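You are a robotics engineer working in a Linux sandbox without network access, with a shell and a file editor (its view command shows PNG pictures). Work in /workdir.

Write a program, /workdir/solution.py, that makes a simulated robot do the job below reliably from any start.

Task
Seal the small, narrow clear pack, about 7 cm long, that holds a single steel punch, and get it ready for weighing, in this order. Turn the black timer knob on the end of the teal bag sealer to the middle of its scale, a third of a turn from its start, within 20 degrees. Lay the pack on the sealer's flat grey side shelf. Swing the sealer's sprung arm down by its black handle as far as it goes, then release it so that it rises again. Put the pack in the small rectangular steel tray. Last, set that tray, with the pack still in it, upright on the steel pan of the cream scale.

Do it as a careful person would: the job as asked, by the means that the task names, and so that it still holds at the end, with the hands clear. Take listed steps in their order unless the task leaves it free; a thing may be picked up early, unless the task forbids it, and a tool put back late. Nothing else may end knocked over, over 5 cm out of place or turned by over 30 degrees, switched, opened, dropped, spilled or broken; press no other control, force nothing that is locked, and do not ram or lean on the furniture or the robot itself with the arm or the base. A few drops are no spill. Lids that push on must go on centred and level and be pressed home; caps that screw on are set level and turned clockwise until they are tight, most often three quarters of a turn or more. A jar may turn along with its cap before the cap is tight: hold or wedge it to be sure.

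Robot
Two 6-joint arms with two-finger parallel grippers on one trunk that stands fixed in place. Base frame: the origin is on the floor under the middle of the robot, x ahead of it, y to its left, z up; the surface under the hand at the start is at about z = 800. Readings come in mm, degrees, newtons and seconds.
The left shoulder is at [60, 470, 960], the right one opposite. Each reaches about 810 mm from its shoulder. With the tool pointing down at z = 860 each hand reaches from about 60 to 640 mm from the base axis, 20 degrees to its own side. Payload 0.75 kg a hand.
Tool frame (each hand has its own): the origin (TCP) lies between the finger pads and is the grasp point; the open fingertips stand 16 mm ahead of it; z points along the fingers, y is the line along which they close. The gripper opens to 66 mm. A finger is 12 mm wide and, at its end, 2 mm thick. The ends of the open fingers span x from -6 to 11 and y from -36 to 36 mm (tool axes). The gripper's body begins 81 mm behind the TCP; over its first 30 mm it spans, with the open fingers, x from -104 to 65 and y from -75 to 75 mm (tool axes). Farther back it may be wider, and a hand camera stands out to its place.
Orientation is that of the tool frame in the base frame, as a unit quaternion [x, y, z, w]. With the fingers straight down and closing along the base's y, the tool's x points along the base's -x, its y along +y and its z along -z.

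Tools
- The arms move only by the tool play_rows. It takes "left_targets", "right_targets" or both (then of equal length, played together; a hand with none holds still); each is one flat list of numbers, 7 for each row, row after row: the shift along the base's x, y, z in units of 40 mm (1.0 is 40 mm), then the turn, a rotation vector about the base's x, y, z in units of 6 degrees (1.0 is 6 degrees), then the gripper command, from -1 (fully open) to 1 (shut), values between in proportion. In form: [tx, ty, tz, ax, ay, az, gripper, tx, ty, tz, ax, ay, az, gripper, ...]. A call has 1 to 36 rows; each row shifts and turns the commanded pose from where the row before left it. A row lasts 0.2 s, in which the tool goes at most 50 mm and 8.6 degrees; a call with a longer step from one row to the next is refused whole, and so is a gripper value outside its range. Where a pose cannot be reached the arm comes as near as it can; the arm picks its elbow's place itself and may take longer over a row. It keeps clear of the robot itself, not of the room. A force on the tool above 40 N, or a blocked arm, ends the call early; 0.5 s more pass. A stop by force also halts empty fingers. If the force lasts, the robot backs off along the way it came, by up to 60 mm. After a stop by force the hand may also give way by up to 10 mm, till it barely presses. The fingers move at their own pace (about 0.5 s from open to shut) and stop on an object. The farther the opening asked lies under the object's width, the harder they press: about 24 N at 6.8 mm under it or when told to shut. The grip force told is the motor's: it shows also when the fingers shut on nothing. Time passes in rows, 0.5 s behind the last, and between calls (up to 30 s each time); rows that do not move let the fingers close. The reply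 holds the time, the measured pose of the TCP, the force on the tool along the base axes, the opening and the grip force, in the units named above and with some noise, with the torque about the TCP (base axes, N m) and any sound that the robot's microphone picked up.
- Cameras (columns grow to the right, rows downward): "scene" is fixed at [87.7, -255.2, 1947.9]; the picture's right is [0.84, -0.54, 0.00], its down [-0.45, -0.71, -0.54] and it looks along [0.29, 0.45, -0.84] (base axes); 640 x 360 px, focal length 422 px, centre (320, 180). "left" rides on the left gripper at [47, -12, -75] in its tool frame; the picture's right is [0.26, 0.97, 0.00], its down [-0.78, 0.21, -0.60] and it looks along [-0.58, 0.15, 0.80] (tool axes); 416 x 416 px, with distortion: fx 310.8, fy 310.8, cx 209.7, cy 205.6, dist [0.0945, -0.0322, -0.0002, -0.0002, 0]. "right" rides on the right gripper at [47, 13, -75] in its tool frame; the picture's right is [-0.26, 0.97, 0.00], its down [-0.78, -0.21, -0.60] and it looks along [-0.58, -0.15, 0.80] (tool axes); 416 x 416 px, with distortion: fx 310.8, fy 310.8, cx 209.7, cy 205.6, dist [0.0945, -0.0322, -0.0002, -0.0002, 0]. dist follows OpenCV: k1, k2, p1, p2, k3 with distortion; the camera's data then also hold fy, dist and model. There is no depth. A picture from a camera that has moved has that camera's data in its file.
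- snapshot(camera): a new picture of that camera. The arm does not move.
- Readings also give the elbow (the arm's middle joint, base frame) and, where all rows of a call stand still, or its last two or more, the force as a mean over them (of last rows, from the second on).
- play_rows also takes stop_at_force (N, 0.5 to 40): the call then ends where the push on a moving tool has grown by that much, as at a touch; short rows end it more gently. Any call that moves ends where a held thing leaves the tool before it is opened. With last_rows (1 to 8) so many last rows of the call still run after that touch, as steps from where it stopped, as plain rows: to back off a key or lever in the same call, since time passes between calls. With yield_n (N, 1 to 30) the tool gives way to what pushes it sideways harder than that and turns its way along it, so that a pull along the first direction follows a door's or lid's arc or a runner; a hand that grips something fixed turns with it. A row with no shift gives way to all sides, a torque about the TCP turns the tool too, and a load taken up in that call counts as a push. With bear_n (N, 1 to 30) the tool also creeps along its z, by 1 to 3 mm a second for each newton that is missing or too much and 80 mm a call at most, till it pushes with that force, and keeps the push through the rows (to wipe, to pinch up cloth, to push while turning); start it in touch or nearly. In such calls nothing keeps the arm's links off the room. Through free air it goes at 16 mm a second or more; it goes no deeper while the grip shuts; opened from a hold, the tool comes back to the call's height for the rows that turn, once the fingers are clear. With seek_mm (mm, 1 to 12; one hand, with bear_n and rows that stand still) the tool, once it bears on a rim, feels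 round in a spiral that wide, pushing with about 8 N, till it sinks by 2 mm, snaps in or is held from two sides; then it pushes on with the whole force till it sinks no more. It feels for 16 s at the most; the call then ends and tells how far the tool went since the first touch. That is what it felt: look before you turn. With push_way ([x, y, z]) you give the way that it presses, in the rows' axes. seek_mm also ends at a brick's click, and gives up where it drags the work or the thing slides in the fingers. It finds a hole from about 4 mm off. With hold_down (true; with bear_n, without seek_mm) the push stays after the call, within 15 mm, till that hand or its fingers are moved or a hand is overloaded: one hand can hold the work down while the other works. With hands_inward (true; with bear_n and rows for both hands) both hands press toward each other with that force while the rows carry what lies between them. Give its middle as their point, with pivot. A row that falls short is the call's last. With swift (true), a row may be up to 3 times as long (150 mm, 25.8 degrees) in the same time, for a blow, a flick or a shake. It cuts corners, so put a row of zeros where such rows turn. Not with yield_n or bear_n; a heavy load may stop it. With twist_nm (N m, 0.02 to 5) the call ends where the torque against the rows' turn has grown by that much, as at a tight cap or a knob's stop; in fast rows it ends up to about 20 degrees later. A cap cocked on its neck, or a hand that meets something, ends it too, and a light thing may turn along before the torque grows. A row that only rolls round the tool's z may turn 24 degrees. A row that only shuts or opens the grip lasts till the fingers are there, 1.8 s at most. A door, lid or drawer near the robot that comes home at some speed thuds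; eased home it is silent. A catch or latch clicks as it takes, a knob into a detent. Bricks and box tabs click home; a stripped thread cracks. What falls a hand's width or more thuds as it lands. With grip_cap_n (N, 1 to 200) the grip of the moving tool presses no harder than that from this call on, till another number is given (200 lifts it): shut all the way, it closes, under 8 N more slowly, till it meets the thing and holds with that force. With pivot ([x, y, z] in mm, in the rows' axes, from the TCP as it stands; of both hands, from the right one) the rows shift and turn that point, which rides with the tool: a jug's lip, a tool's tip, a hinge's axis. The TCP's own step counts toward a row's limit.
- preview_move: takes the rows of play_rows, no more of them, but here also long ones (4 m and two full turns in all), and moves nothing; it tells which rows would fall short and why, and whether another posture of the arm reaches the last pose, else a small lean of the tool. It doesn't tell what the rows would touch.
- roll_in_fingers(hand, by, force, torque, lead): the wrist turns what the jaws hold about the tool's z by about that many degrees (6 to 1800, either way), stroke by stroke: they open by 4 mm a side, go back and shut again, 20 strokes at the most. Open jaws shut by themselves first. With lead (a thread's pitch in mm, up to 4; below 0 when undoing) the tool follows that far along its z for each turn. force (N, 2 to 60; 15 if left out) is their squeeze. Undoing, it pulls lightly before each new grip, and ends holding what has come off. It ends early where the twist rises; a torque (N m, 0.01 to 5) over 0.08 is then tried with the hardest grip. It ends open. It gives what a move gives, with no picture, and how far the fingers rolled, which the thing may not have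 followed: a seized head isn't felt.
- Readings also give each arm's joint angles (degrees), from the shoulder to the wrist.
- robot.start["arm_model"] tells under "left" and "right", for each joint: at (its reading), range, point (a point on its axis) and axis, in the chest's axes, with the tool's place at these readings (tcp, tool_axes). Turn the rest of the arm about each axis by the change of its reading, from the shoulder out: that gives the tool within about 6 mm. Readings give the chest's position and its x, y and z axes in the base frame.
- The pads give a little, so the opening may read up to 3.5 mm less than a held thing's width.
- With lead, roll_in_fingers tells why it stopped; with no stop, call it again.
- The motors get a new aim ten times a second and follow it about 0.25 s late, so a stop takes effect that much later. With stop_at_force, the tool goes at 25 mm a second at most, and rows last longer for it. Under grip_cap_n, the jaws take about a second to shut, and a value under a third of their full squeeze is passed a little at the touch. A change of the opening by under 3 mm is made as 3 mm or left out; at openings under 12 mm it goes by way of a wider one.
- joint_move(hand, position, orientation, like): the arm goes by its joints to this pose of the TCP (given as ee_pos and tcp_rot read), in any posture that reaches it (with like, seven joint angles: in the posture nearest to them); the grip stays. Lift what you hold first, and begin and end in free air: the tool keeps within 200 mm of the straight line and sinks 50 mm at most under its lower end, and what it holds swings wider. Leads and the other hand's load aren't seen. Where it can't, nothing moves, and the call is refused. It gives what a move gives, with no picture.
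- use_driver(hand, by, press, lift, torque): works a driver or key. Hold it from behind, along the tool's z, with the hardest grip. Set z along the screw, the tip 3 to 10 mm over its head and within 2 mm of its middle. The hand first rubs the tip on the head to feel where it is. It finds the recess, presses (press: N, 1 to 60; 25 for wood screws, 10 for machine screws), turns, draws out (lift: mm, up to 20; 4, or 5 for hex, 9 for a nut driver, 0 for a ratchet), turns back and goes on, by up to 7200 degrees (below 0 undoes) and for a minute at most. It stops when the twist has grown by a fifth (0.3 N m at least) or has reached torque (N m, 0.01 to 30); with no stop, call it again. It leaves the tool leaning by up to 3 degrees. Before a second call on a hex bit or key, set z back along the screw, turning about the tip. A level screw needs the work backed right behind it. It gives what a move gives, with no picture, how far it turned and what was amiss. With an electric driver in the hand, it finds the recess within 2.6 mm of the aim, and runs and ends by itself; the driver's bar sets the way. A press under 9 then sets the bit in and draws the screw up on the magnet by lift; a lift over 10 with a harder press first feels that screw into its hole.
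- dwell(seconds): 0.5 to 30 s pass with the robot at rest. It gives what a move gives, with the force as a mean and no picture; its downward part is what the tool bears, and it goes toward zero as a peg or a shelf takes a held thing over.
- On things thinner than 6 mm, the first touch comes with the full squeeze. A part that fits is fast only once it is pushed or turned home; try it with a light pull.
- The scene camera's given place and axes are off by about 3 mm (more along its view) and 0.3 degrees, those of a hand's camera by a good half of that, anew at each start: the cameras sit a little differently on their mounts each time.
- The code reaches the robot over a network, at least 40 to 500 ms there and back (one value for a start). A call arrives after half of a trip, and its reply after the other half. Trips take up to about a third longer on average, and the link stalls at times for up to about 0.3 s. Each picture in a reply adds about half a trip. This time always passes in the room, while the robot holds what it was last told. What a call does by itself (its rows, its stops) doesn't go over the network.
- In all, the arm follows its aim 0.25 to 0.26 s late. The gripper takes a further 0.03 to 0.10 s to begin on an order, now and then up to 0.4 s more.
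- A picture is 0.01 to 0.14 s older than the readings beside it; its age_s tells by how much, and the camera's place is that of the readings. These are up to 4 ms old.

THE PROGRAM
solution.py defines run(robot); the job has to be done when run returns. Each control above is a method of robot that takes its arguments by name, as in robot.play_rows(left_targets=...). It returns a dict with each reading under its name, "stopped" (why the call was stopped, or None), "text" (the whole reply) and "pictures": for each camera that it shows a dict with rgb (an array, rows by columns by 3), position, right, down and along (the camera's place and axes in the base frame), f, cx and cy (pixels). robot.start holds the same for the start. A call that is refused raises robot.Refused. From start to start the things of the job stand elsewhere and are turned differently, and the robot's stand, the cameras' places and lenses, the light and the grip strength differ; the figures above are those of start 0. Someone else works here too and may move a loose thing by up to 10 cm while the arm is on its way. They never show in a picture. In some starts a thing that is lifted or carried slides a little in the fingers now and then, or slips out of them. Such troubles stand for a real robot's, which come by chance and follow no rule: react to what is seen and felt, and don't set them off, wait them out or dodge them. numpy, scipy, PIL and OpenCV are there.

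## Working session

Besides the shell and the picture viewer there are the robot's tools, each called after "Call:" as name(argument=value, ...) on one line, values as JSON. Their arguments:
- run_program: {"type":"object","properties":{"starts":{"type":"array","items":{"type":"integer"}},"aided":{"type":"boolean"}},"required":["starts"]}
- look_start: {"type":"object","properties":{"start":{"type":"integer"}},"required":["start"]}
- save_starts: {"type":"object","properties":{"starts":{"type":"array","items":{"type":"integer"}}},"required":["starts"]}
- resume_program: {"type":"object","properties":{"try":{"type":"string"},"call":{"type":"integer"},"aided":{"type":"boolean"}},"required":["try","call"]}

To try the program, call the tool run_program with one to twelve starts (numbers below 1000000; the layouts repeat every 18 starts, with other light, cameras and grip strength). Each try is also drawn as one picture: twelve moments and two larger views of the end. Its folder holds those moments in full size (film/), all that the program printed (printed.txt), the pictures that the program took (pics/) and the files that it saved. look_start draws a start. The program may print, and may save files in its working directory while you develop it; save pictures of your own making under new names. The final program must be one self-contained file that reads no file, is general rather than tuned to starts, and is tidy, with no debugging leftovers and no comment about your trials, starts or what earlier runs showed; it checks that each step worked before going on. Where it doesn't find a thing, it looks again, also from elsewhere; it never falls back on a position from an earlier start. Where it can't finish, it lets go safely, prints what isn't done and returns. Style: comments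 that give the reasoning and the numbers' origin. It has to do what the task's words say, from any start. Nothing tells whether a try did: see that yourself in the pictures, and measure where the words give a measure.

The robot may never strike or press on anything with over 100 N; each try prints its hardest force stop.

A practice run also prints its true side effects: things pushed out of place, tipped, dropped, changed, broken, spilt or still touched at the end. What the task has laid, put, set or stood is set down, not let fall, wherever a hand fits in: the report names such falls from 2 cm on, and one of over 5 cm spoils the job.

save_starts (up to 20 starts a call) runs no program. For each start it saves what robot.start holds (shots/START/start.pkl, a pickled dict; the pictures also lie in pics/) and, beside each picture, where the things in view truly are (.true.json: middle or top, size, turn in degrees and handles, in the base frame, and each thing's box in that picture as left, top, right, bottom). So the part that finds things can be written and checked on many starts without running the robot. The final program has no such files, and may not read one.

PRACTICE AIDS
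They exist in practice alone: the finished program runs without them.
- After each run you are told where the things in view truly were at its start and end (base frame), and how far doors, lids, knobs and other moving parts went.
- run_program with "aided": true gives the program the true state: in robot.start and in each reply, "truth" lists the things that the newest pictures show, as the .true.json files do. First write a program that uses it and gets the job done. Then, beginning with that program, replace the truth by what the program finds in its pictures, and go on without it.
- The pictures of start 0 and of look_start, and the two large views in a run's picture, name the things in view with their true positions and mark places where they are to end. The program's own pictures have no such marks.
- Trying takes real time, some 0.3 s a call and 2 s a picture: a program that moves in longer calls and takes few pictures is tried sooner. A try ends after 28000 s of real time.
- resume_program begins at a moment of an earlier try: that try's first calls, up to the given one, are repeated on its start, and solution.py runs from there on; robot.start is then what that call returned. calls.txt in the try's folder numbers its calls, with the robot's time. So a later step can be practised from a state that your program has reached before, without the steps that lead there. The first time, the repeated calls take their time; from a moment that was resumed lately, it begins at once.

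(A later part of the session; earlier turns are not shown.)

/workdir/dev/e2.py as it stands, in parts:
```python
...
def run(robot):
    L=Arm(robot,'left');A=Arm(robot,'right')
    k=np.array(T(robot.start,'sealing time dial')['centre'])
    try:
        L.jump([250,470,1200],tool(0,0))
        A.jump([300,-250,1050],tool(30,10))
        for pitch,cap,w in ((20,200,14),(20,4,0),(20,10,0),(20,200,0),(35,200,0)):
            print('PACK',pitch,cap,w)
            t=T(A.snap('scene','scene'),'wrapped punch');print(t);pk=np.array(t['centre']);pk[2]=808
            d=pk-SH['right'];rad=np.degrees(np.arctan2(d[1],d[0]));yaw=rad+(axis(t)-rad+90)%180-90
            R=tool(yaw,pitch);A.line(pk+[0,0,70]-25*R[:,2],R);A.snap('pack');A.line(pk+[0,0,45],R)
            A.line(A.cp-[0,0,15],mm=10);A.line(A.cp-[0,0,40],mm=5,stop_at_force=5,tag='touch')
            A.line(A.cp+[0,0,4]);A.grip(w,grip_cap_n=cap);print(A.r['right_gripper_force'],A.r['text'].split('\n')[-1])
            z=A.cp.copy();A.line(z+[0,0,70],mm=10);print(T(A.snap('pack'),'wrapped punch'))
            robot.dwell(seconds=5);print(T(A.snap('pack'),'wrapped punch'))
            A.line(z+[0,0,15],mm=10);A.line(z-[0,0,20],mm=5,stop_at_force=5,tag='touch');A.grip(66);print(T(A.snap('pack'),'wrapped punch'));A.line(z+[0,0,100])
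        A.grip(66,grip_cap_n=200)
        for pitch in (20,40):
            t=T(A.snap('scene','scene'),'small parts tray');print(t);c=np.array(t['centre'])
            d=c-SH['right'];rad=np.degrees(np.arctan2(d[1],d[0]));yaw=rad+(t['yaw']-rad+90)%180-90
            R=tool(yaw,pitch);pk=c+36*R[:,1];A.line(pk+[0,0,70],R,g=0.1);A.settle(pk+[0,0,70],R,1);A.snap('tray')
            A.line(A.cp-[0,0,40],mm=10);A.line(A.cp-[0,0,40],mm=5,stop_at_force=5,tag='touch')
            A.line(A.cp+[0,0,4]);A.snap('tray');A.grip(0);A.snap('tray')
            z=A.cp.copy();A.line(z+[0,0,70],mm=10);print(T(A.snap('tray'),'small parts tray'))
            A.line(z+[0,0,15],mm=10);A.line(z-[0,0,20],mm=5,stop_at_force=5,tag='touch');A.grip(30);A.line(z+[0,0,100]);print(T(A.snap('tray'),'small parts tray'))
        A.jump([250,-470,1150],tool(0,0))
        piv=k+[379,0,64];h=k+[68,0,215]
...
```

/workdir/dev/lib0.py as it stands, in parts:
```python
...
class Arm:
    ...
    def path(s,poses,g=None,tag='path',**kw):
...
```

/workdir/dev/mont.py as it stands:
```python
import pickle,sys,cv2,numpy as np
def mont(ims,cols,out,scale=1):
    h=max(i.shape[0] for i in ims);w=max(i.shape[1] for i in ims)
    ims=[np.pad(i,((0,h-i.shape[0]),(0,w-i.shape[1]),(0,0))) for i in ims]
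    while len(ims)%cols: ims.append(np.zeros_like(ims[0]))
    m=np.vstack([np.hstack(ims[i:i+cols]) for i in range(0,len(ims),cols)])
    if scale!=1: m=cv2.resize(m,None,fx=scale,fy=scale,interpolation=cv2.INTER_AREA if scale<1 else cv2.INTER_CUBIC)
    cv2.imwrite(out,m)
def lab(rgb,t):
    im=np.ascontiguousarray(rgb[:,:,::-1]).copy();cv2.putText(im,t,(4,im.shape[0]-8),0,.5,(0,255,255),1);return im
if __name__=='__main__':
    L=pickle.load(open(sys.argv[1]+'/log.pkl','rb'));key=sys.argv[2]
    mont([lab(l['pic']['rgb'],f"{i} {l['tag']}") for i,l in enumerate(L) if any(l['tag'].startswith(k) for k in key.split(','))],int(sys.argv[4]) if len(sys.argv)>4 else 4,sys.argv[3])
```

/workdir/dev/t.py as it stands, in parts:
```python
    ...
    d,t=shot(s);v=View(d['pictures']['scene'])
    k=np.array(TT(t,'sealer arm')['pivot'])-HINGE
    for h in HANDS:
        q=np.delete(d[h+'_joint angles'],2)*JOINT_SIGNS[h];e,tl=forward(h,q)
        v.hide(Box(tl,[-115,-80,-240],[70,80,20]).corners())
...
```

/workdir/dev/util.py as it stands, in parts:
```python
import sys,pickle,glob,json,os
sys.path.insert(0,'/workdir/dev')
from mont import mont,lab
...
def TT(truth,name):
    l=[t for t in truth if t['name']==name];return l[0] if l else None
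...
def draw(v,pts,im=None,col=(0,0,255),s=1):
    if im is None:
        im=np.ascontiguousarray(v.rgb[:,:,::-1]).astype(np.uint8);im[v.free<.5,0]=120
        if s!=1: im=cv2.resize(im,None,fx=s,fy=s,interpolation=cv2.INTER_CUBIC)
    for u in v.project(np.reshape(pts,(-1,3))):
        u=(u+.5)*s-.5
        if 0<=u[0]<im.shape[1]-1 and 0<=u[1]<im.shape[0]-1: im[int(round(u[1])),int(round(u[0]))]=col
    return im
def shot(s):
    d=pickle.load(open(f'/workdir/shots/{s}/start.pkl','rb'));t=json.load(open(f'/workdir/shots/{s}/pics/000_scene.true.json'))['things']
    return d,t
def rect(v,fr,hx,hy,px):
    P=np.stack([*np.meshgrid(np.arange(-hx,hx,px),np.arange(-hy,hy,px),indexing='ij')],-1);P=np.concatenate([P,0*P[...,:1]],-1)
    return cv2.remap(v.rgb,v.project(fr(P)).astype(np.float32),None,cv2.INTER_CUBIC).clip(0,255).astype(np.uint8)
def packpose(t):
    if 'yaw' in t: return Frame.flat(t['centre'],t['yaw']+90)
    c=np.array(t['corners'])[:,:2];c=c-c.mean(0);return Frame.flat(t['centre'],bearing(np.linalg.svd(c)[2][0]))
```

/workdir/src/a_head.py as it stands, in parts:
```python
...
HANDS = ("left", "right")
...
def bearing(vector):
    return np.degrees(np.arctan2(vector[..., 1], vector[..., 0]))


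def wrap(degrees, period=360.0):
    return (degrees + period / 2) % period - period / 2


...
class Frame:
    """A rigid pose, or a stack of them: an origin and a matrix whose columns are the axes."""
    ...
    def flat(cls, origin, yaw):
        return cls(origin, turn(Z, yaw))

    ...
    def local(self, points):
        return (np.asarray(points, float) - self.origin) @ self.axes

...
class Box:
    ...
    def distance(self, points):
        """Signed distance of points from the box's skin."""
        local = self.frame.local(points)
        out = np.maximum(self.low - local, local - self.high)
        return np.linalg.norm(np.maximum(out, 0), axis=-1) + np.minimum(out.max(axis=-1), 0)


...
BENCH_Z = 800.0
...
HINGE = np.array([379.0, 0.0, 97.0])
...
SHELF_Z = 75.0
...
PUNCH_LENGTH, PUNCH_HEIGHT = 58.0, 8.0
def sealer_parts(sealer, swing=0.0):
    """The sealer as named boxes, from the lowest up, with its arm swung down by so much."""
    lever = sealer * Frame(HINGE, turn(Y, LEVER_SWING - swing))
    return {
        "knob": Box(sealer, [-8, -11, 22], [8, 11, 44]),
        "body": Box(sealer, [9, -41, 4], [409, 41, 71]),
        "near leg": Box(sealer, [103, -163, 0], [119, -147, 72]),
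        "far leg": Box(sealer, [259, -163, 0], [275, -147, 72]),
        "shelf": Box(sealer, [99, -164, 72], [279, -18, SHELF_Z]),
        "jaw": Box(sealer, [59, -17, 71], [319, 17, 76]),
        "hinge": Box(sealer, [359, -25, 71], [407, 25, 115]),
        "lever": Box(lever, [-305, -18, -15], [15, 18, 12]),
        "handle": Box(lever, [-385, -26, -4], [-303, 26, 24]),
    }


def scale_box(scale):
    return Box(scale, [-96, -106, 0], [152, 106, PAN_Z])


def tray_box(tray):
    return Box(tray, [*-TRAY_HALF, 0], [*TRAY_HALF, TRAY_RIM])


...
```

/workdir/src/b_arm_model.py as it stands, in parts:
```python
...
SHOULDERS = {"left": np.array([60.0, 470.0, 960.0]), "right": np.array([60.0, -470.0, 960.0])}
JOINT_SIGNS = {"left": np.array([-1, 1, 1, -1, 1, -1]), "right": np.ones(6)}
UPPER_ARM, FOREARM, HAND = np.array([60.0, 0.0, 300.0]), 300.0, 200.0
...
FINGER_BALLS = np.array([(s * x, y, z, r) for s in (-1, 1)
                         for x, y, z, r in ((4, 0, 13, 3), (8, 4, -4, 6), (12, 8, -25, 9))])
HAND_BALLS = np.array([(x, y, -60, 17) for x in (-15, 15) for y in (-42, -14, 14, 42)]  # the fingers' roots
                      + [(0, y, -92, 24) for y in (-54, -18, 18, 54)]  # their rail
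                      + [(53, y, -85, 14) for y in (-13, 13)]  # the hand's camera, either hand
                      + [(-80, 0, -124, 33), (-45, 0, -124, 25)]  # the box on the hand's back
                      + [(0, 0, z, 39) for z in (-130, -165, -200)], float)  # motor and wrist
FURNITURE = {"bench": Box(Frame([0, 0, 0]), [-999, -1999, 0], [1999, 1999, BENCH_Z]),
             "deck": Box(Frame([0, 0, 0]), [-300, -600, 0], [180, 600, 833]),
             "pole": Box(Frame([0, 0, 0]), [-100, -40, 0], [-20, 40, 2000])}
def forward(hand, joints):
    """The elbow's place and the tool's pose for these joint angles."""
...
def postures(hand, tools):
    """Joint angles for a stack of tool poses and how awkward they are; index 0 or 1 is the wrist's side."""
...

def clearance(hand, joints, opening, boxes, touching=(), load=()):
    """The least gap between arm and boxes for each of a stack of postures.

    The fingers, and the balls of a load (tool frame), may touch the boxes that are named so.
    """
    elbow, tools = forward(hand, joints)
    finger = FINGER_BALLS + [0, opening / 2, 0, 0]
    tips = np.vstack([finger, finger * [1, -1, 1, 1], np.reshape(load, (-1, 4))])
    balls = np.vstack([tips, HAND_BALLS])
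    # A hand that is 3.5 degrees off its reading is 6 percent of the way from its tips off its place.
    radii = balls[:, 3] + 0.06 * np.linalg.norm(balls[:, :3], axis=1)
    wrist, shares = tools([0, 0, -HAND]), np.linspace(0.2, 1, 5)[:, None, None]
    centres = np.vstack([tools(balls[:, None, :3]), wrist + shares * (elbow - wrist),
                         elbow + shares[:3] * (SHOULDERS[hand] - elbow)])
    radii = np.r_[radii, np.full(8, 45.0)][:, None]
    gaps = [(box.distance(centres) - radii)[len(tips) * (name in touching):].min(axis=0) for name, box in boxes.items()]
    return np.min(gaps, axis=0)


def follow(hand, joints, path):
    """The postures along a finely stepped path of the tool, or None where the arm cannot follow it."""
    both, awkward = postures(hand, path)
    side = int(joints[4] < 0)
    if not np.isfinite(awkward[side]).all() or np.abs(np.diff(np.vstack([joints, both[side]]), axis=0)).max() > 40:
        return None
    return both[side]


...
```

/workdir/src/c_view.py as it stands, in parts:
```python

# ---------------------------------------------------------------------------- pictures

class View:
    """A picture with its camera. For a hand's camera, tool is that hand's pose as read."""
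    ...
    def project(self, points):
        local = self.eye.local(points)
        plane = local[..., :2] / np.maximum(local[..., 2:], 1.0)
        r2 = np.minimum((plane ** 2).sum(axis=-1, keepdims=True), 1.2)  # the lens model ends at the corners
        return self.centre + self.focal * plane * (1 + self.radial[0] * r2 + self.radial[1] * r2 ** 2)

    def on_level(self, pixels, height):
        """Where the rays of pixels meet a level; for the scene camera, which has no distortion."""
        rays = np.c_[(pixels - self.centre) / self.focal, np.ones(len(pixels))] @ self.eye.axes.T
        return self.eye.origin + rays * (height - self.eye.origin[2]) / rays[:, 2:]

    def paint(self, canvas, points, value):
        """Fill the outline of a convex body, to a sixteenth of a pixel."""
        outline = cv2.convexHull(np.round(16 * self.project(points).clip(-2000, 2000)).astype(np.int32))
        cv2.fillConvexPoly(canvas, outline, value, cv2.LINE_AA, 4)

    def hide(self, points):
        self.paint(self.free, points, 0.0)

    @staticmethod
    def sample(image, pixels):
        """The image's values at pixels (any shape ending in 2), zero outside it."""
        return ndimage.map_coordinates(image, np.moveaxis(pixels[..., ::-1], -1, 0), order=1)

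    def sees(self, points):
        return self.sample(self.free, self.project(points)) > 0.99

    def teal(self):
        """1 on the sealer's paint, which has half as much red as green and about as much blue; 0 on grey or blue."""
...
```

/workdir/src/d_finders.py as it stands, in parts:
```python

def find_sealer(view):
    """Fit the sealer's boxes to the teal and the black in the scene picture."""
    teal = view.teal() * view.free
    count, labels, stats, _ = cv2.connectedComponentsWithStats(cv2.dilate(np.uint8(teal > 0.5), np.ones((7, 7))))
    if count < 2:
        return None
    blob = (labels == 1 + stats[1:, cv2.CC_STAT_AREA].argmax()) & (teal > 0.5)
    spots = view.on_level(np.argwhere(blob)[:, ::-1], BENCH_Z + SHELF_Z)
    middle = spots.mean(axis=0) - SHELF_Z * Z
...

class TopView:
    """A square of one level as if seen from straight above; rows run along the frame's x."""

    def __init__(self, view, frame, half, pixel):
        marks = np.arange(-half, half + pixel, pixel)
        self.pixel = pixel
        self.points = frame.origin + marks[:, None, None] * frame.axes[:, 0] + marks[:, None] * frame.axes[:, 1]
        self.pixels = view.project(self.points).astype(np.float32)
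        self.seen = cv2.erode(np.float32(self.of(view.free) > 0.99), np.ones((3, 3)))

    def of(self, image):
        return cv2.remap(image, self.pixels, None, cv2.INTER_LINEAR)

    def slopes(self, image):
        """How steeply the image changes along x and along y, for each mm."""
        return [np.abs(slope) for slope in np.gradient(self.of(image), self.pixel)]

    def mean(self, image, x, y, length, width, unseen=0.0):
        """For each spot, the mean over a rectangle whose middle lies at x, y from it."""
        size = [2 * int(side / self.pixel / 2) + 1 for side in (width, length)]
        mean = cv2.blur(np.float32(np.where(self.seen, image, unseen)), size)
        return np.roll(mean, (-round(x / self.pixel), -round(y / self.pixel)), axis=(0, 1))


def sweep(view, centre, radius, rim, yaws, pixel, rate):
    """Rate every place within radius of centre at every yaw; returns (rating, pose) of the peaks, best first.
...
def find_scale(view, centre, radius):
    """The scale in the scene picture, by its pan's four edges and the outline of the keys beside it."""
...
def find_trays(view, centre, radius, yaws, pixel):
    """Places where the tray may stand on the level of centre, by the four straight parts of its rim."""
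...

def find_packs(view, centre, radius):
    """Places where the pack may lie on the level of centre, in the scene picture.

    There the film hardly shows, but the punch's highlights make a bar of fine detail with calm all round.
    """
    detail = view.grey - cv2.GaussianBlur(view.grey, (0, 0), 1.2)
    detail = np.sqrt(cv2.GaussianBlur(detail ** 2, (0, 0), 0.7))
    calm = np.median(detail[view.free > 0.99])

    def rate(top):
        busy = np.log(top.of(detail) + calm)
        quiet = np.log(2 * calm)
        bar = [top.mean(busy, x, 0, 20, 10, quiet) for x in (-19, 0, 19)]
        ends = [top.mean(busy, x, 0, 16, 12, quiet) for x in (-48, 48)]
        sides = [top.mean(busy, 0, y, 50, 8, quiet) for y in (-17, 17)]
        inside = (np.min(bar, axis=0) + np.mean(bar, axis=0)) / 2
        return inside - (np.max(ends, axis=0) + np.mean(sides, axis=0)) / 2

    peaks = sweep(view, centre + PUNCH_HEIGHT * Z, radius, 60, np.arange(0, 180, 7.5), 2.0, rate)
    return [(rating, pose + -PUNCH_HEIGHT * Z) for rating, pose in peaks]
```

```bash
cd /workdir && python3 - <<'E'
s=open('/workdir/src/a_head.py').read()
s=s.replace('''[9, -41, 4], [409, 41, 71]''','[9, -40, 9], [408, 40, 72]').replace('[359, -25, 71], [407, 25, 115]','[356, -30, 71], [398, 30, 110]').replace('[-305, -18, -15], [15, 18, 12]','[-305, -16, -11], [16, 16, 10]').replace('[-385, -26, -4], [-303, 26, 24]','[-383, -22, 0], [-305, 22, 22]')
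open('/workdir/src/a_head.py','w').write(s)
s=open('/workdir/src/b_arm_model.py').read()
s=s.replace("[-300, -600, 0], [180, 600, 833]","[-300, -600, 790], [180, 600, 833]")
a=s.index('def clearance');b=s.index('def follow')
s=s[:a]+'''def arm_balls(hand, joints, opening, load=()):
    """Centres (ball, posture, 3) and radii of balls that fill an arm, and how many of the first are fingers or load."""
    elbow, tools = forward(hand, joints)
    finger = FINGER_BALLS + [0, opening / 2, 0, 0]
    tips = np.vstack([finger, finger * [1, -1, 1, 1], np.reshape(load, (-1, 4))])
    balls = np.vstack([tips, HAND_BALLS])
    # A hand that is 3.5 degrees off its reading is 6 percent of the way from its tips off its place.
    radii = balls[:, 3] + 0.06 * np.linalg.norm(balls[:, :3], axis=1)
    wrist, shares = tools([0, 0, -HAND]), np.linspace(1 / 6, 1, 6)[:, None, None]
    centres = np.vstack([tools(balls[:, None, :3]), wrist + shares * (elbow - wrist),
                         elbow + shares[:4] * (SHOULDERS[hand] - elbow)])
    return centres, np.r_[radii, np.full(10, 45.0)], len(tips)


def clearance(hand, joints, opening, boxes, touching=(), load=()):
    """The least gap between arm and boxes for each of a stack of postures.

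    The fingers, and the balls of a load (tool frame), may touch the boxes named in touching.
    """
    centres, radii, tips = arm_balls(hand, joints, opening, load)
    return np.min([(box.distance(centres) - radii[:, None])[tips * (name in touching):].min(axis=0)
                   for name, box in boxes.items()], axis=0)


'''+s[b:]
open('/workdir/src/b_arm_model.py','w').write(s)
s=open('/workdir/src/c_view.py').read()
s=s.replace('''    @staticmethod
    def sample''','''    def hide_balls(self, centres, radii):
        for pixel, depth, radius in zip(self.project(centres), self.eye.local(centres)[:, 2], radii):
            cv2.circle(self.free, tuple(int(p) for p in pixel), int(self.focal * radius / depth) + 1, 0.0, -1)

    @staticmethod
    def sample''')
open('/workdir/src/c_view.py','w').write(s)
s=open('/workdir/src/d_finders.py').read()
a=s.index('def find_sealer');b=s.index('class TopView')
s=s[:a]+'''def sealer_match(view, teal, sealer, swing=0.0):
    """How well the picture agrees with a sealer so placed: the balance in pixels, and as a share of its paint."""
    black = np.clip((np.median(view.grey[::4, ::4]) - view.grey - 0.3) / 0.4, 0, 1) * (1 - teal)
    paint, dark = np.zeros((2, *teal.shape), np.uint8)
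    for name, box in sealer_parts(sealer, swing).items():
        corners = box.corners(-2)  # smooth painting adds about 2 mm all round
        view.paint(paint, corners, 255 * (name in ("body", "hinge", "lever")))
        view.paint(dark, corners, 255 * (name in ("knob", "handle")))
    balance = ((paint * (2 * teal - 1) + dark * (2 * black - 1)) * view.free).sum()
    return balance / 255, balance / max((paint * view.free).sum(), 1)


def find_sealer(view):
    """Fit the sealer's boxes to the teal and the black in the scene picture."""
    teal = view.teal() * view.free
    spots = view.on_level(np.argwhere(teal > 0.6)[:, ::-1], BENCH_Z + SHELF_Z)
    if len(spots) < 200:
        return None
    spots = spots[np.linalg.norm(spots - np.median(spots, axis=0), axis=1) < 280]  # leaves out small teal things
    middle = spots.mean(axis=0) - SHELF_Z * Z
    length = np.linalg.eigh(np.cov(spots[:, :2].T))[1][:, 1]

    def pose(numbers):  # turning it about its middle keeps the numbers independent; a third of a degree is as 1 mm
        return Frame.flat(middle + [*numbers[:2], 0], numbers[2] / 3) * Frame(-210 * X)

    def misfit(numbers):
        return -sealer_match(view, teal, pose(numbers))[0]

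    def refine(numbers, size):
        simplex = numbers + size * np.vstack([-np.ones(3) / 3, np.eye(3)])
        return minimize(misfit, numbers, method="Nelder-Mead",
                        options={"initial_simplex": simplex, "xatol": size / 20, "fatol": np.inf}).x

    fits = [refine(np.array([0, 0, 3 * (bearing(length) + yaw)]), 40) for yaw in (-8, 8, 172, 188)]
    sealer = pose(refine(min(fits, key=misfit), 8))
    return sealer if sealer_match(view, teal, sealer)[1] > 0.6 else None


'''+s[b:]
a=s.index('def find_packs')
s=s[:a]+'''def find_packs(view, centre, radius):
    """Places where the pack may lie on the level of centre, in the scene picture.

    There the film hardly shows, but the punch's highlights make a bar of fine detail, with an even,
    light surface all round it.
    """
    detail = view.grey - cv2.GaussianBlur(view.grey, (0, 0), 1.2)
    detail = np.sqrt(cv2.GaussianBlur(detail ** 2, (0, 0), 0.7))
    light = np.percentile(view.grey, 75)  # the bench
    calm = np.median(detail[np.abs(view.grey - light) < 0.1])

    def rate(top):
        busy, grey, quiet = np.log(top.of(detail).clip(0, 8 * calm) + calm), top.of(view.grey), np.log(2.5 * calm)
        bar = [top.mean(busy, x, 0, 20, 10, quiet) for x in (-19, 0, 19)]
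        ends = [top.mean(busy, x, 0, 16, 12, quiet) for x in (-48, 48)]
        sides = [top.mean(busy, 0, y, 50, 8, quiet) for y in (-17, 17)]
        shades = [top.mean(grey, x, y, 20, 10, light) for x, y in ((-22, -14), (-22, 14), (22, -14), (22, 14), (0, 0))]
        inside = (np.min(bar, axis=0) + np.mean(bar, axis=0)) / 2
        around = (np.max(ends, axis=0) + np.mean(sides, axis=0)) / 2
        darkest = np.min(shades, axis=0)
        return inside - around - 2 * np.maximum(np.max(shades, axis=0) - darkest - 0.2, 0) - np.maximum(light - darkest - 0.4, 0)

    peaks = sweep(view, centre + PUNCH_HEIGHT * Z, radius, 60, np.arange(0, 180, 7.5), 2.0, rate)
    return [(rating, pose + -PUNCH_HEIGHT * Z) for rating, pose in peaks]
'''
open('/workdir/src/d_finders.py','w').write(s)
E
cat > dev/tscene.py <<'E'
import sys,time;sys.path.insert(0,'/workdir/dev')
from util import *
ims=[]
for s in map(int,sys.argv[1:]):
    d,t=shot(s);v=View(d['pictures']['scene'])
    for h in HANDS:
        c,r,_=arm_balls(h,(np.delete(d[h+'_joint angles'],2)*JOINT_SIGNS[h])[None],66);v.hide_balls(c[:,0],r+10)
    k=np.array(TT(t,'sealer arm')['pivot'])-HINGE
    t0=time.time();f=find_sealer(v);t1=time.time()
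    if f is None: print(s,'none');continue
    m=sealer_match(v,v.teal(),f)[1]
    for b in sealer_parts(f).values(): v.hide(b.corners(4))
    sc=find_scale(v,np.array([600,0,0]),330);t2=time.time()
    v.hide(scale_box(sc[0][1]).corners(6))
    tr=find_trays(v,np.array([450,0,800.]),400,np.arange(0,180,4),2.5);t3=time.time()
    v.hide(tray_box(tr[0][1]).corners(5));v.hide(FURNITURE['deck'].corners(10))
    pk=find_packs(v,np.array([450,0,800.]),400);t4=time.time()
    T=TT(t,'small parts tray');P=packpose(TT(t,'wrapped punch'))
    rank=[i for i,(r,p) in enumerate(pk) if np.linalg.norm((p.origin-P.origin)[:2])<28]
    print(s,(f.origin-k)[:2],round(f.yaw,1),'%.2f'%m,'| scale',(sc[0][1].origin-k-[283,-299,0])[:2],round(sc[0][1].yaw),'%.2f %.2f'%(sc[0][0],sc[1][0]),'| tray',(tr[0][1].origin-T['centre'])[:2],round(wrap(tr[0][1].yaw-T['yaw'],180)),'%.2f %.2f'%(tr[0][0],tr[1][0]),tr[1][1].origin[:2].round(),
      '| pack',rank,(pk[0][1].origin-P.origin)[:2],round(wrap(pk[0][1].yaw-P.yaw,180)),'%.2f %.2f'%(pk[0][0],pk[1][0]),pk[1][1].origin[:2].round(),np.diff([t0,t4]),flush=True)
    im=draw(v,np.zeros((0,3)))
    for i,(r,p) in enumerate(pk[:3]): cv2.putText(im,str(i),tuple(v.project(p.origin).astype(int)),0,.5,(0,0,255))
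    ims.append(lab(im[:,:,::-1],str(s)))
mont(ims[:12],3,f'pics/s{sys.argv[1]}.png')
E
OMP_NUM_THREADS=1 python3 dev/tscene.py $(seq 0 17) > /tmp/a.txt & OMP_NUM_THREADS=1 python3 dev/tscene.py $(seq 18 35) > /tmp/b.txt; wait; cat /tmp/a.txt /tmp/b.txt
```

```text
0 [8.6 4.1] 0.1 0.91 | scale [10. -1.] 0 0.63 0.35 | tray [ 5.9 -0.6] -1 0.85 0.30 [344. -26.] | pack [2] [ 343.4 -241.9] -44 0.82 0.69 [312. -64.] [3.9]
1 [0.4 1.6] 0.1 1.00 | scale [2. 3.] 0 0.69 0.41 | tray [1.6 0.9] 0 0.76 0.31 [343. 229.] | pack [1] [-156.5 -184.4] 5 1.20 1.14 [470. -26.] [3.5]
2 [-14.1   0.1] 0.0 0.98 | scale [-10.  -1.] 0 0.58 0.34 | tray [-13.5   1.7] -5 0.59 0.49 [ 199. -166.] | pack [0] [-22.7   0.4] -16 1.13 0.86 [640. 346.] [3.1]
3 [3.  4.2] 0.1 0.97 | scale [2. 7.] 0 0.70 0.41 | tray [1.1 3.5] -1 0.70 0.41 [363. 357.] | pack [1] [-31.9 396.5] 32 1.16 1.02 [442. -25.] [3.3]
4 [1.8 3.4] 0.1 0.87 | scale [ 4. -1.] 0 0.61 0.33 | tray [-2.8 -0.7] -2 0.72 0.45 [217. -79.] | pack [3, 4] [-14.6 296.7] 2 0.97 0.93 [252. 275.] [3.5]
5 [-1.7  4.2] 0.2 1.02 | scale [0. 7.] 0 0.55 0.39 | tray [2.2 2.6] 1 0.66 0.41 [218. -78.] | pack [0] [-0.1 10. ] -8 0.94 0.81 [ 262. -306.] [3.5]
6 [1.3 6.6] -0.4 1.05 | scale [ 2. -1.] 0 0.60 0.39 | tray [-1.8  3.2] -1 0.87 0.34 [216. -46.] | pack [0] [ 0. -6.] -8 1.05 0.75 [481. 345.] [3.6]
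7 [-7.4  1.9] 0.5 1.01 | scale [-2. -1.] 0 0.57 0.37 | tray [-3.3 -1.9] 1 0.81 0.55 [245. -26.] | pack [3] [-139.2  313. ] 59 0.75 0.70 [ 308. -313.] [3.2]
8 [-4.5 -0.9] -0.1 1.10 | scale [-1.4 -3.2] 4 0.47 0.32 | tray [-6.7  1.1] 0 0.74 0.55 [208.  86.] | pack [0] [-3.  1.] -9 1.03 0.78 [ 256. -104.] [3.]
9 [-3.7 -2.7] 0.1 0.83 | scale [-2. -5.] 0 0.57 0.33 | tray [-4.9 -3.2] 1 0.68 0.51 [334. -38.] | pack [5] [-148.4 -454.2] 30 0.95 0.93 [ 305. -371.] [3.]
10 [ 2.4 -1.7] 0.1 0.99 | scale [ 6. -5.] 0 0.66 0.40 | tray [ 3.7 -1.5] 0 0.86 0.34 [ 234. -108.] | pack [0, 2] [-4.2 -6.1] -24 1.02 0.69 [826. -96.] [3.3]
11 [5.  3.9] 0.2 0.81 | scale [7.6 6.8] 4 0.65 0.39 | tray [3.8 5.9] 1 0.76 0.45 [371. 205.] | pack [] [-59.2 -85.8] -67 0.96 0.86 [ 311. -201.] [3.4]
12 [-6.2 -6. ] 0.2 1.02 | scale [-2. -5.] 0 0.63 0.38 | tray [-4.8 -3.9] -2 0.79 0.54 [249.  29.] | pack [1] [ -27.3 -616.8] 2 0.84 0.76 [321. 261.] [3.6]
13 [-7.4 -1.6] -0.2 0.98 | scale [-7.1 -4. ] -4 0.61 0.38 | tray [-8.5 -5. ] 1 0.75 0.39 [339. -42.] | pack [1] [ 312.8 -233.1] 32 0.87 0.71 [497. 109.] [3.3]
14 [ 5.7 -5.6] -0.0 1.08 | scale [ 8. -3.] 0 0.62 0.38 | tray [ 1.6 -4.2] 2 0.73 0.42 [225. 147.] | pack [0] [-2.8 -4.3] -10 1.14 0.84 [ 266. -250.] [2.9]
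15 [-0.9  8.5] 0.4 0.98 | scale [ 5.5 12.3] -4 0.48 0.29 | tray [0.7 6.3] 1 0.84 0.72 [ 226. -108.] | pack [3] [-197.8 -291.9] -84 0.92 0.90 [281. 352.] [3.]
16 [-0.4 -0.4] -0.1 0.81 | scale [ 0. -7.] 0 0.62 0.36 | tray [-2.  -3.9] 2 0.83 0.49 [214.  48.] | pack [0] [ -7.2 -10.2] -12 0.99 0.96 [ 255. -214.] [3.2]
17 [-0.9 -2.3] -0.4 1.15 | scale [ 0. -3.] 0 0.38 0.32 | tray [ 0.2 -7.7] 1 0.68 0.62 [226.  40.] | pack [0] [  2.3 -10.1] -16 1.02 0.73 [ 235. -111.] [3.4]
18 [-4.9  5.8] 0.2 1.02 | scale [-2.  3.] 0 0.65 0.38 | tray [-4.2  5.3] 3 0.61 0.54 [248.  49.] | pack [3] [-175.7 -418.6] -60 0.76 0.72 [ 310. -352.] [3.8]
19 [-1.4  2.6] -0.0 0.98 | scale [-2. -1.] 0 0.66 0.39 | tray [-1.9  1.1] 0 0.74 0.29 [ 344. -139.] | pack [0] [ 4.5 -3.6] -18 1.11 0.97 [ 307. -195.] [3.5]
20 [2.1 0.3] -0.5 0.98 | scale [ 2. -5.] 0 0.33 0.27 | tray [ 0.9 -1.2] -1 0.56 0.49 [214. -22.] | pack [] [ -89.3 -265.3] -76 1.01 0.84 [327. 273.] [3.2]
21 [-3.7  9.2] 0.4 0.99 | scale [-2.  7.] 0 0.64 0.36 | tray [-4.2  8.1] -1 0.78 0.37 [370. -43.] | pack [5] [-143. -168.] -28 0.89 0.73 [311. 287.] [3.4]
22 [-0.6  1. ] -0.2 1.00 | scale [ 0. -5.] 0 0.63 0.37 | tray [-1.1 -2.1] 2 0.51 0.40 [ 219. -175.] | pack [1] [193. 366.] 85 1.00 0.93 [383.  -5.] [3.5]
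23 [4.  1.1] -0.2 0.94 | scale [ 4. -5.] 0 0.63 0.35 | tray [1.6 0.2] 1 0.79 0.42 [220. -86.] | pack [1] [ -60.6 -168.1] 7 1.09 1.03 [320. -19.] [3.6]
24 [-0.1  7.3] 0.2 1.03 | scale [2. 3.] 0 0.62 0.36 | tray [1.8 6.7] -1 0.81 0.58 [ 213. -137.] | pack [0] [-2. -4.] -8 0.77 0.74 [310. 164.] [3.6]
25 [ 5.7 -4.1] 0.0 1.00 | scale [ 6. -9.] 0 0.60 0.35 | tray [ 4.2 -3. ] -3 0.76 0.50 [ 216. -168.] | pack [0] [6.9 0.6] -31 0.88 0.81 [ 315. -304.] [3.4]
26 [-6.1 -2.4] -0.1 1.02 | scale [-4. -7.] 0 0.53 0.34 | tray [-5.9 -4.5] 0 0.69 0.65 [ 220. -135.] | pack [3] [-157.2 -291.3] 88 0.89 0.81 [ 256. -323.] [3.1]
27 [-6.4 -3.5] -0.1 0.97 | scale [-2. -9.] 0 0.49 0.36 | tray [-4.9 -3.2] 1 0.68 0.54 [250. -32.] | pack [2] [-144.9 -486.4] -8 0.82 0.80 [ 307. -324.] [3.3]
28 [-1.5  7.7] -0.2 1.02 | scale [ 2. -1.] 0 0.58 0.41 | tray [-0.7  4.6] 0 0.77 0.56 [251.  16.] | pack [] [ -99.3 -540.7] 88 0.84 0.78 [ 309. -290.] [3.1]
29 [ 2.2 -1.4] -0.0 1.11 | scale [-2.  3.] 0 0.58 0.38 | tray [-2.8  1.6] 0 0.75 0.34 [236.  90.] | pack [1] [136.3 506.2] -22 1.14 0.93 [ 369. -187.] [3.4]
30 [2.2 1.5] -0.3 0.93 | scale [ 2. -1.] 0 0.70 0.42 | tray [0.7 0. ] 2 0.77 0.27 [225. -37.] | pack [0] [ 0.1 10.3] -6 1.09 0.56 [ 825. -138.] [3.7]
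31 [-3.  -8.2] -0.1 1.04 | scale [  2. -13.] 0 0.62 0.39 | tray [ -3.8 -10.9] 1 0.75 0.56 [248.  30.] | pack [5] [-197.6 -402. ] 32 0.78 0.76 [ 308. -334.] [3.]
32 [5.1 6.8] -0.1 0.82 | scale [4. 1.] 0 0.59 0.37 | tray [-1.5  3.8] -2 0.57 0.47 [220. -16.] | pack [0] [-1.2  7.6] -10 1.28 0.96 [344. 281.] [3.]
33 [-4.  -4.1] -0.2 0.99 | scale [-4. -7.] 0 0.55 0.34 | tray [-2.8 -0.8] 1 0.74 0.32 [218. -16.] | pack [0] [-11.6   2.3] -17 1.04 0.84 [557. 382.] [3.1]
34 [4.5 1.6] -0.7 1.06 | scale [ 4.3 -3.7] -4 0.49 0.35 | tray [ 1. -2.] 2 0.76 0.45 [226. -52.] | pack [] [-190.9 -268.5] -72 0.89 0.82 [ 263. -226.] [3.]
35 [ 5.5 -1.6] 0.1 1.01 | scale [7.6 0.3] -4 0.56 0.33 | tray [ 3.  -2.9] 1 0.66 0.63 [ 230. -145.] | pack [1] [-158.5  222. ] 6 0.66 0.64 [433. 110.] [3.3]
```

```bash
cd /workdir && cat > dev/prep.py <<'E'
import sys,time;sys.path.insert(0,'/workdir/dev')
from util import *
out=[]
for s in sorted(map(int,os.listdir('shots'))):
    d,t=shot(s);v=View(d['pictures']['scene'])
    for h in HANDS:
        c,r,_=arm_balls(h,(np.delete(d[h+'_joint angles'],2)*JOINT_SIGNS[h])[None],66);v.hide_balls(c[:,0],r+10)
    f=find_sealer(v);off=f.origin-(np.array(TT(t,'sealer arm')['pivot'])-HINGE)
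    for b in sealer_parts(f).values(): v.hide(b.corners(5))
    v.hide(scale_box(f+[283,-299,0]).corners(6))
    T=TT(t,'small parts tray');v.hide(tray_box(Frame.flat(np.array(T['centre'])-10*Z+off,T['yaw'])).corners(7));v.hide(FURNITURE['deck'].corners(10))
    P=packpose(TT(t,'wrapped punch'))+off
    out.append((s,v.rgb.astype(np.uint8),v.free,d['pictures']['scene'],P.origin,P.yaw,f.origin))
pickle.dump(out,open('dev/prep.pkl','wb'))
E
python3 dev/prep.py
cat > dev/t.py <<'E'
import sys,time;sys.path.insert(0,'/workdir/dev')
from util import *
def find_packs(view, centre, radius):
    detail = view.grey - cv2.GaussianBlur(view.grey, (0, 0), 1.2)
    detail = np.sqrt(cv2.GaussianBlur(detail ** 2, (0, 0), 0.7))
    light = np.percentile(view.grey, 75)  # the bench
    calm = np.median(detail[np.abs(view.grey - light) < 0.1])
    def rate(top):
        busy, grey, quiet = np.log(top.of(detail) + calm), top.of(view.grey), np.log(3 * calm)
        bar = [top.mean(busy, x, 0, 20, 10, quiet) for x in (-19, 0, 19)]
        ends = [top.mean(busy, x, y, 16, 10, quiet) for x in (-52, 52) for y in (-8,0,8)]
        sides = [top.mean(busy, 0, y, 50, 8, quiet) for y in (-17, 17)]
        shades = [top.mean(grey, x, y, 20, 10, light) for x, y in ((-22, -14), (-22, 14), (22, -14), (22, 14), (0, 0))]
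        inside = (np.min(bar, axis=0) + np.mean(bar, axis=0)) / 2
        around = np.maximum(np.max(ends, axis=0), np.mean(sides, axis=0))
        darkest = np.min(shades, axis=0)
        return inside - around - 2 * np.maximum(np.max(shades, axis=0) - darkest - 0.2, 0) - np.maximum(light - darkest - 0.4, 0)
    peaks = sweep(view, centre + PUNCH_HEIGHT * Z, radius, 65, np.arange(0, 180, 7.5), 2.0, rate)
    return [(rating, pose + -PUNCH_HEIGHT * Z) for rating, pose in peaks]
ims=[]
for s,rgb,free,pic,P,yaw,f in pickle.load(open('dev/prep.pkl','rb')):
    v=View(pic);v.free=free
    pk=find_packs(v,np.array([450,0,800.]),400)
    rank=[i for i,(r,p) in enumerate(pk) if np.linalg.norm((p.origin-P)[:2])<25]
    o=[x for i,x in enumerate(pk) if i not in rank][0]
    print(s,rank,'%.2f %.2f'%(pk[rank[0]][0] if rank else 0,o[0]),(o[1].origin-f)[:2].round(),(pk[rank[0]][1].origin-P)[:2] if rank else '',round(wrap(pk[rank[0]][1].yaw-yaw,180)) if rank else '')
    ims.append(lab(rect(v,o[1]+8*Z,70,60,1),'%d %.2f'%(s,o[0])))
mont(ims,12,'pics/a.png')
E
python3 dev/t.py
```

```text
0 [0] 1.29 0.86 [ -68. -465.] [ 9.7 -6. ] 0
1 [0] 1.42 0.88 [ -63. -300.] [ 5.4 -7.4] -10
2 [0] 1.59 0.96 [284. 145.] [-8.6  1.7] -16
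3 [0] 1.44 0.89 [ 44. 162.] [-8.8  3.3] -6
4 [0, 5] 1.54 0.94 [-73.  63.] [-8.4 -5.5] -12
5 [0] 1.54 0.60 [202. 111.] [-0.8  3.6] -8
6 [0, 5] 1.29 0.93 [103. 143.] [ -4.3 -11.6] -8
7 [0] 0.85 0.58 [-58.  80.] [6.3 3.9] -8
8 [0] 1.28 0.99 [134. 220.] [0.5 2.9] -9
9 [1] 0.85 0.92 [ -64. -719.] [-3.4 -4. ] -8
10 [0] 1.19 0.47 [ 452. -486.] [-5.8 -7.8] -10
11 [0] 1.32 0.81 [ -65. -258.] [-2.5 -6.2] -7
12 [0] 1.45 0.54 [ -55. -755.] [-5.3  6.2] -14
13 [0] 1.68 0.67 [ 455. -542.] [0.6 7.9] -12
14 [0, 2] 1.71 0.89 [485.  -5.] [-6.8  6.1] -10
15 [2] 1.02 1.50 [ -89. -528.] [-6.5  5.5] -10
16 [0] 1.31 0.75 [ -66. -479.] [-11.1  -6.9] -12
17 [0] 1.41 0.79 [ -87. -406.] [ 5.9 -9.5] -16
18 [0] 1.30 0.49 [ -55. -760.] [8.7 1.4] -7
19 [0] 1.38 0.67 [ -62. -300.] [ 5.4 -6.2] -10
20 [1] 1.11 1.13 [-126. -337.] [-2.2 -2.2] -8
21 [0] 1.69 1.56 [ 74. 103.] [-8.8  4.1] -6
22 [0] 1.65 1.35 [259. 160.] [-6.6 -7.2] -12
23 [0] 1.64 0.99 [ -67. -385.] [-5.9  7.5] -15
24 [0] 1.44 0.85 [-130. -436.] [-2.9 -6.3] -8
25 [0] 1.43 0.80 [276. 147.] [5.3 7.1] -16
26 [0] 1.25 1.08 [304. 127.] [ 5.4 10.9] -16
27 [0, 2] 1.69 0.56 [ -58. -723.] [ 2.7 -6.1] -8
28 [0] 1.62 0.66 [ -58. -728.] [-8.9 -7.8] -10
29 [0] 1.16 0.78 [ 88. 211.] [-3.2 -6.2] -7
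30 [0] 1.14 0.49 [ 451. -532.] [-4.2 10.8] 2
31 [0] 1.62 0.77 [-118. -377.] [-0.9  4.1] -12
32 [0] 1.36 1.05 [ 21. 119.] [-9.1  0.5] -17
33 [0] 1.63 0.80 [241. 139.] [-5.2  4.3] -10
34 [0] 1.62 1.45 [236. 109.] [-9.  -7.5] -12
35 [1, 2] 0.93 0.98 [ -90. -614.] [10.4 -6.5] -8
```

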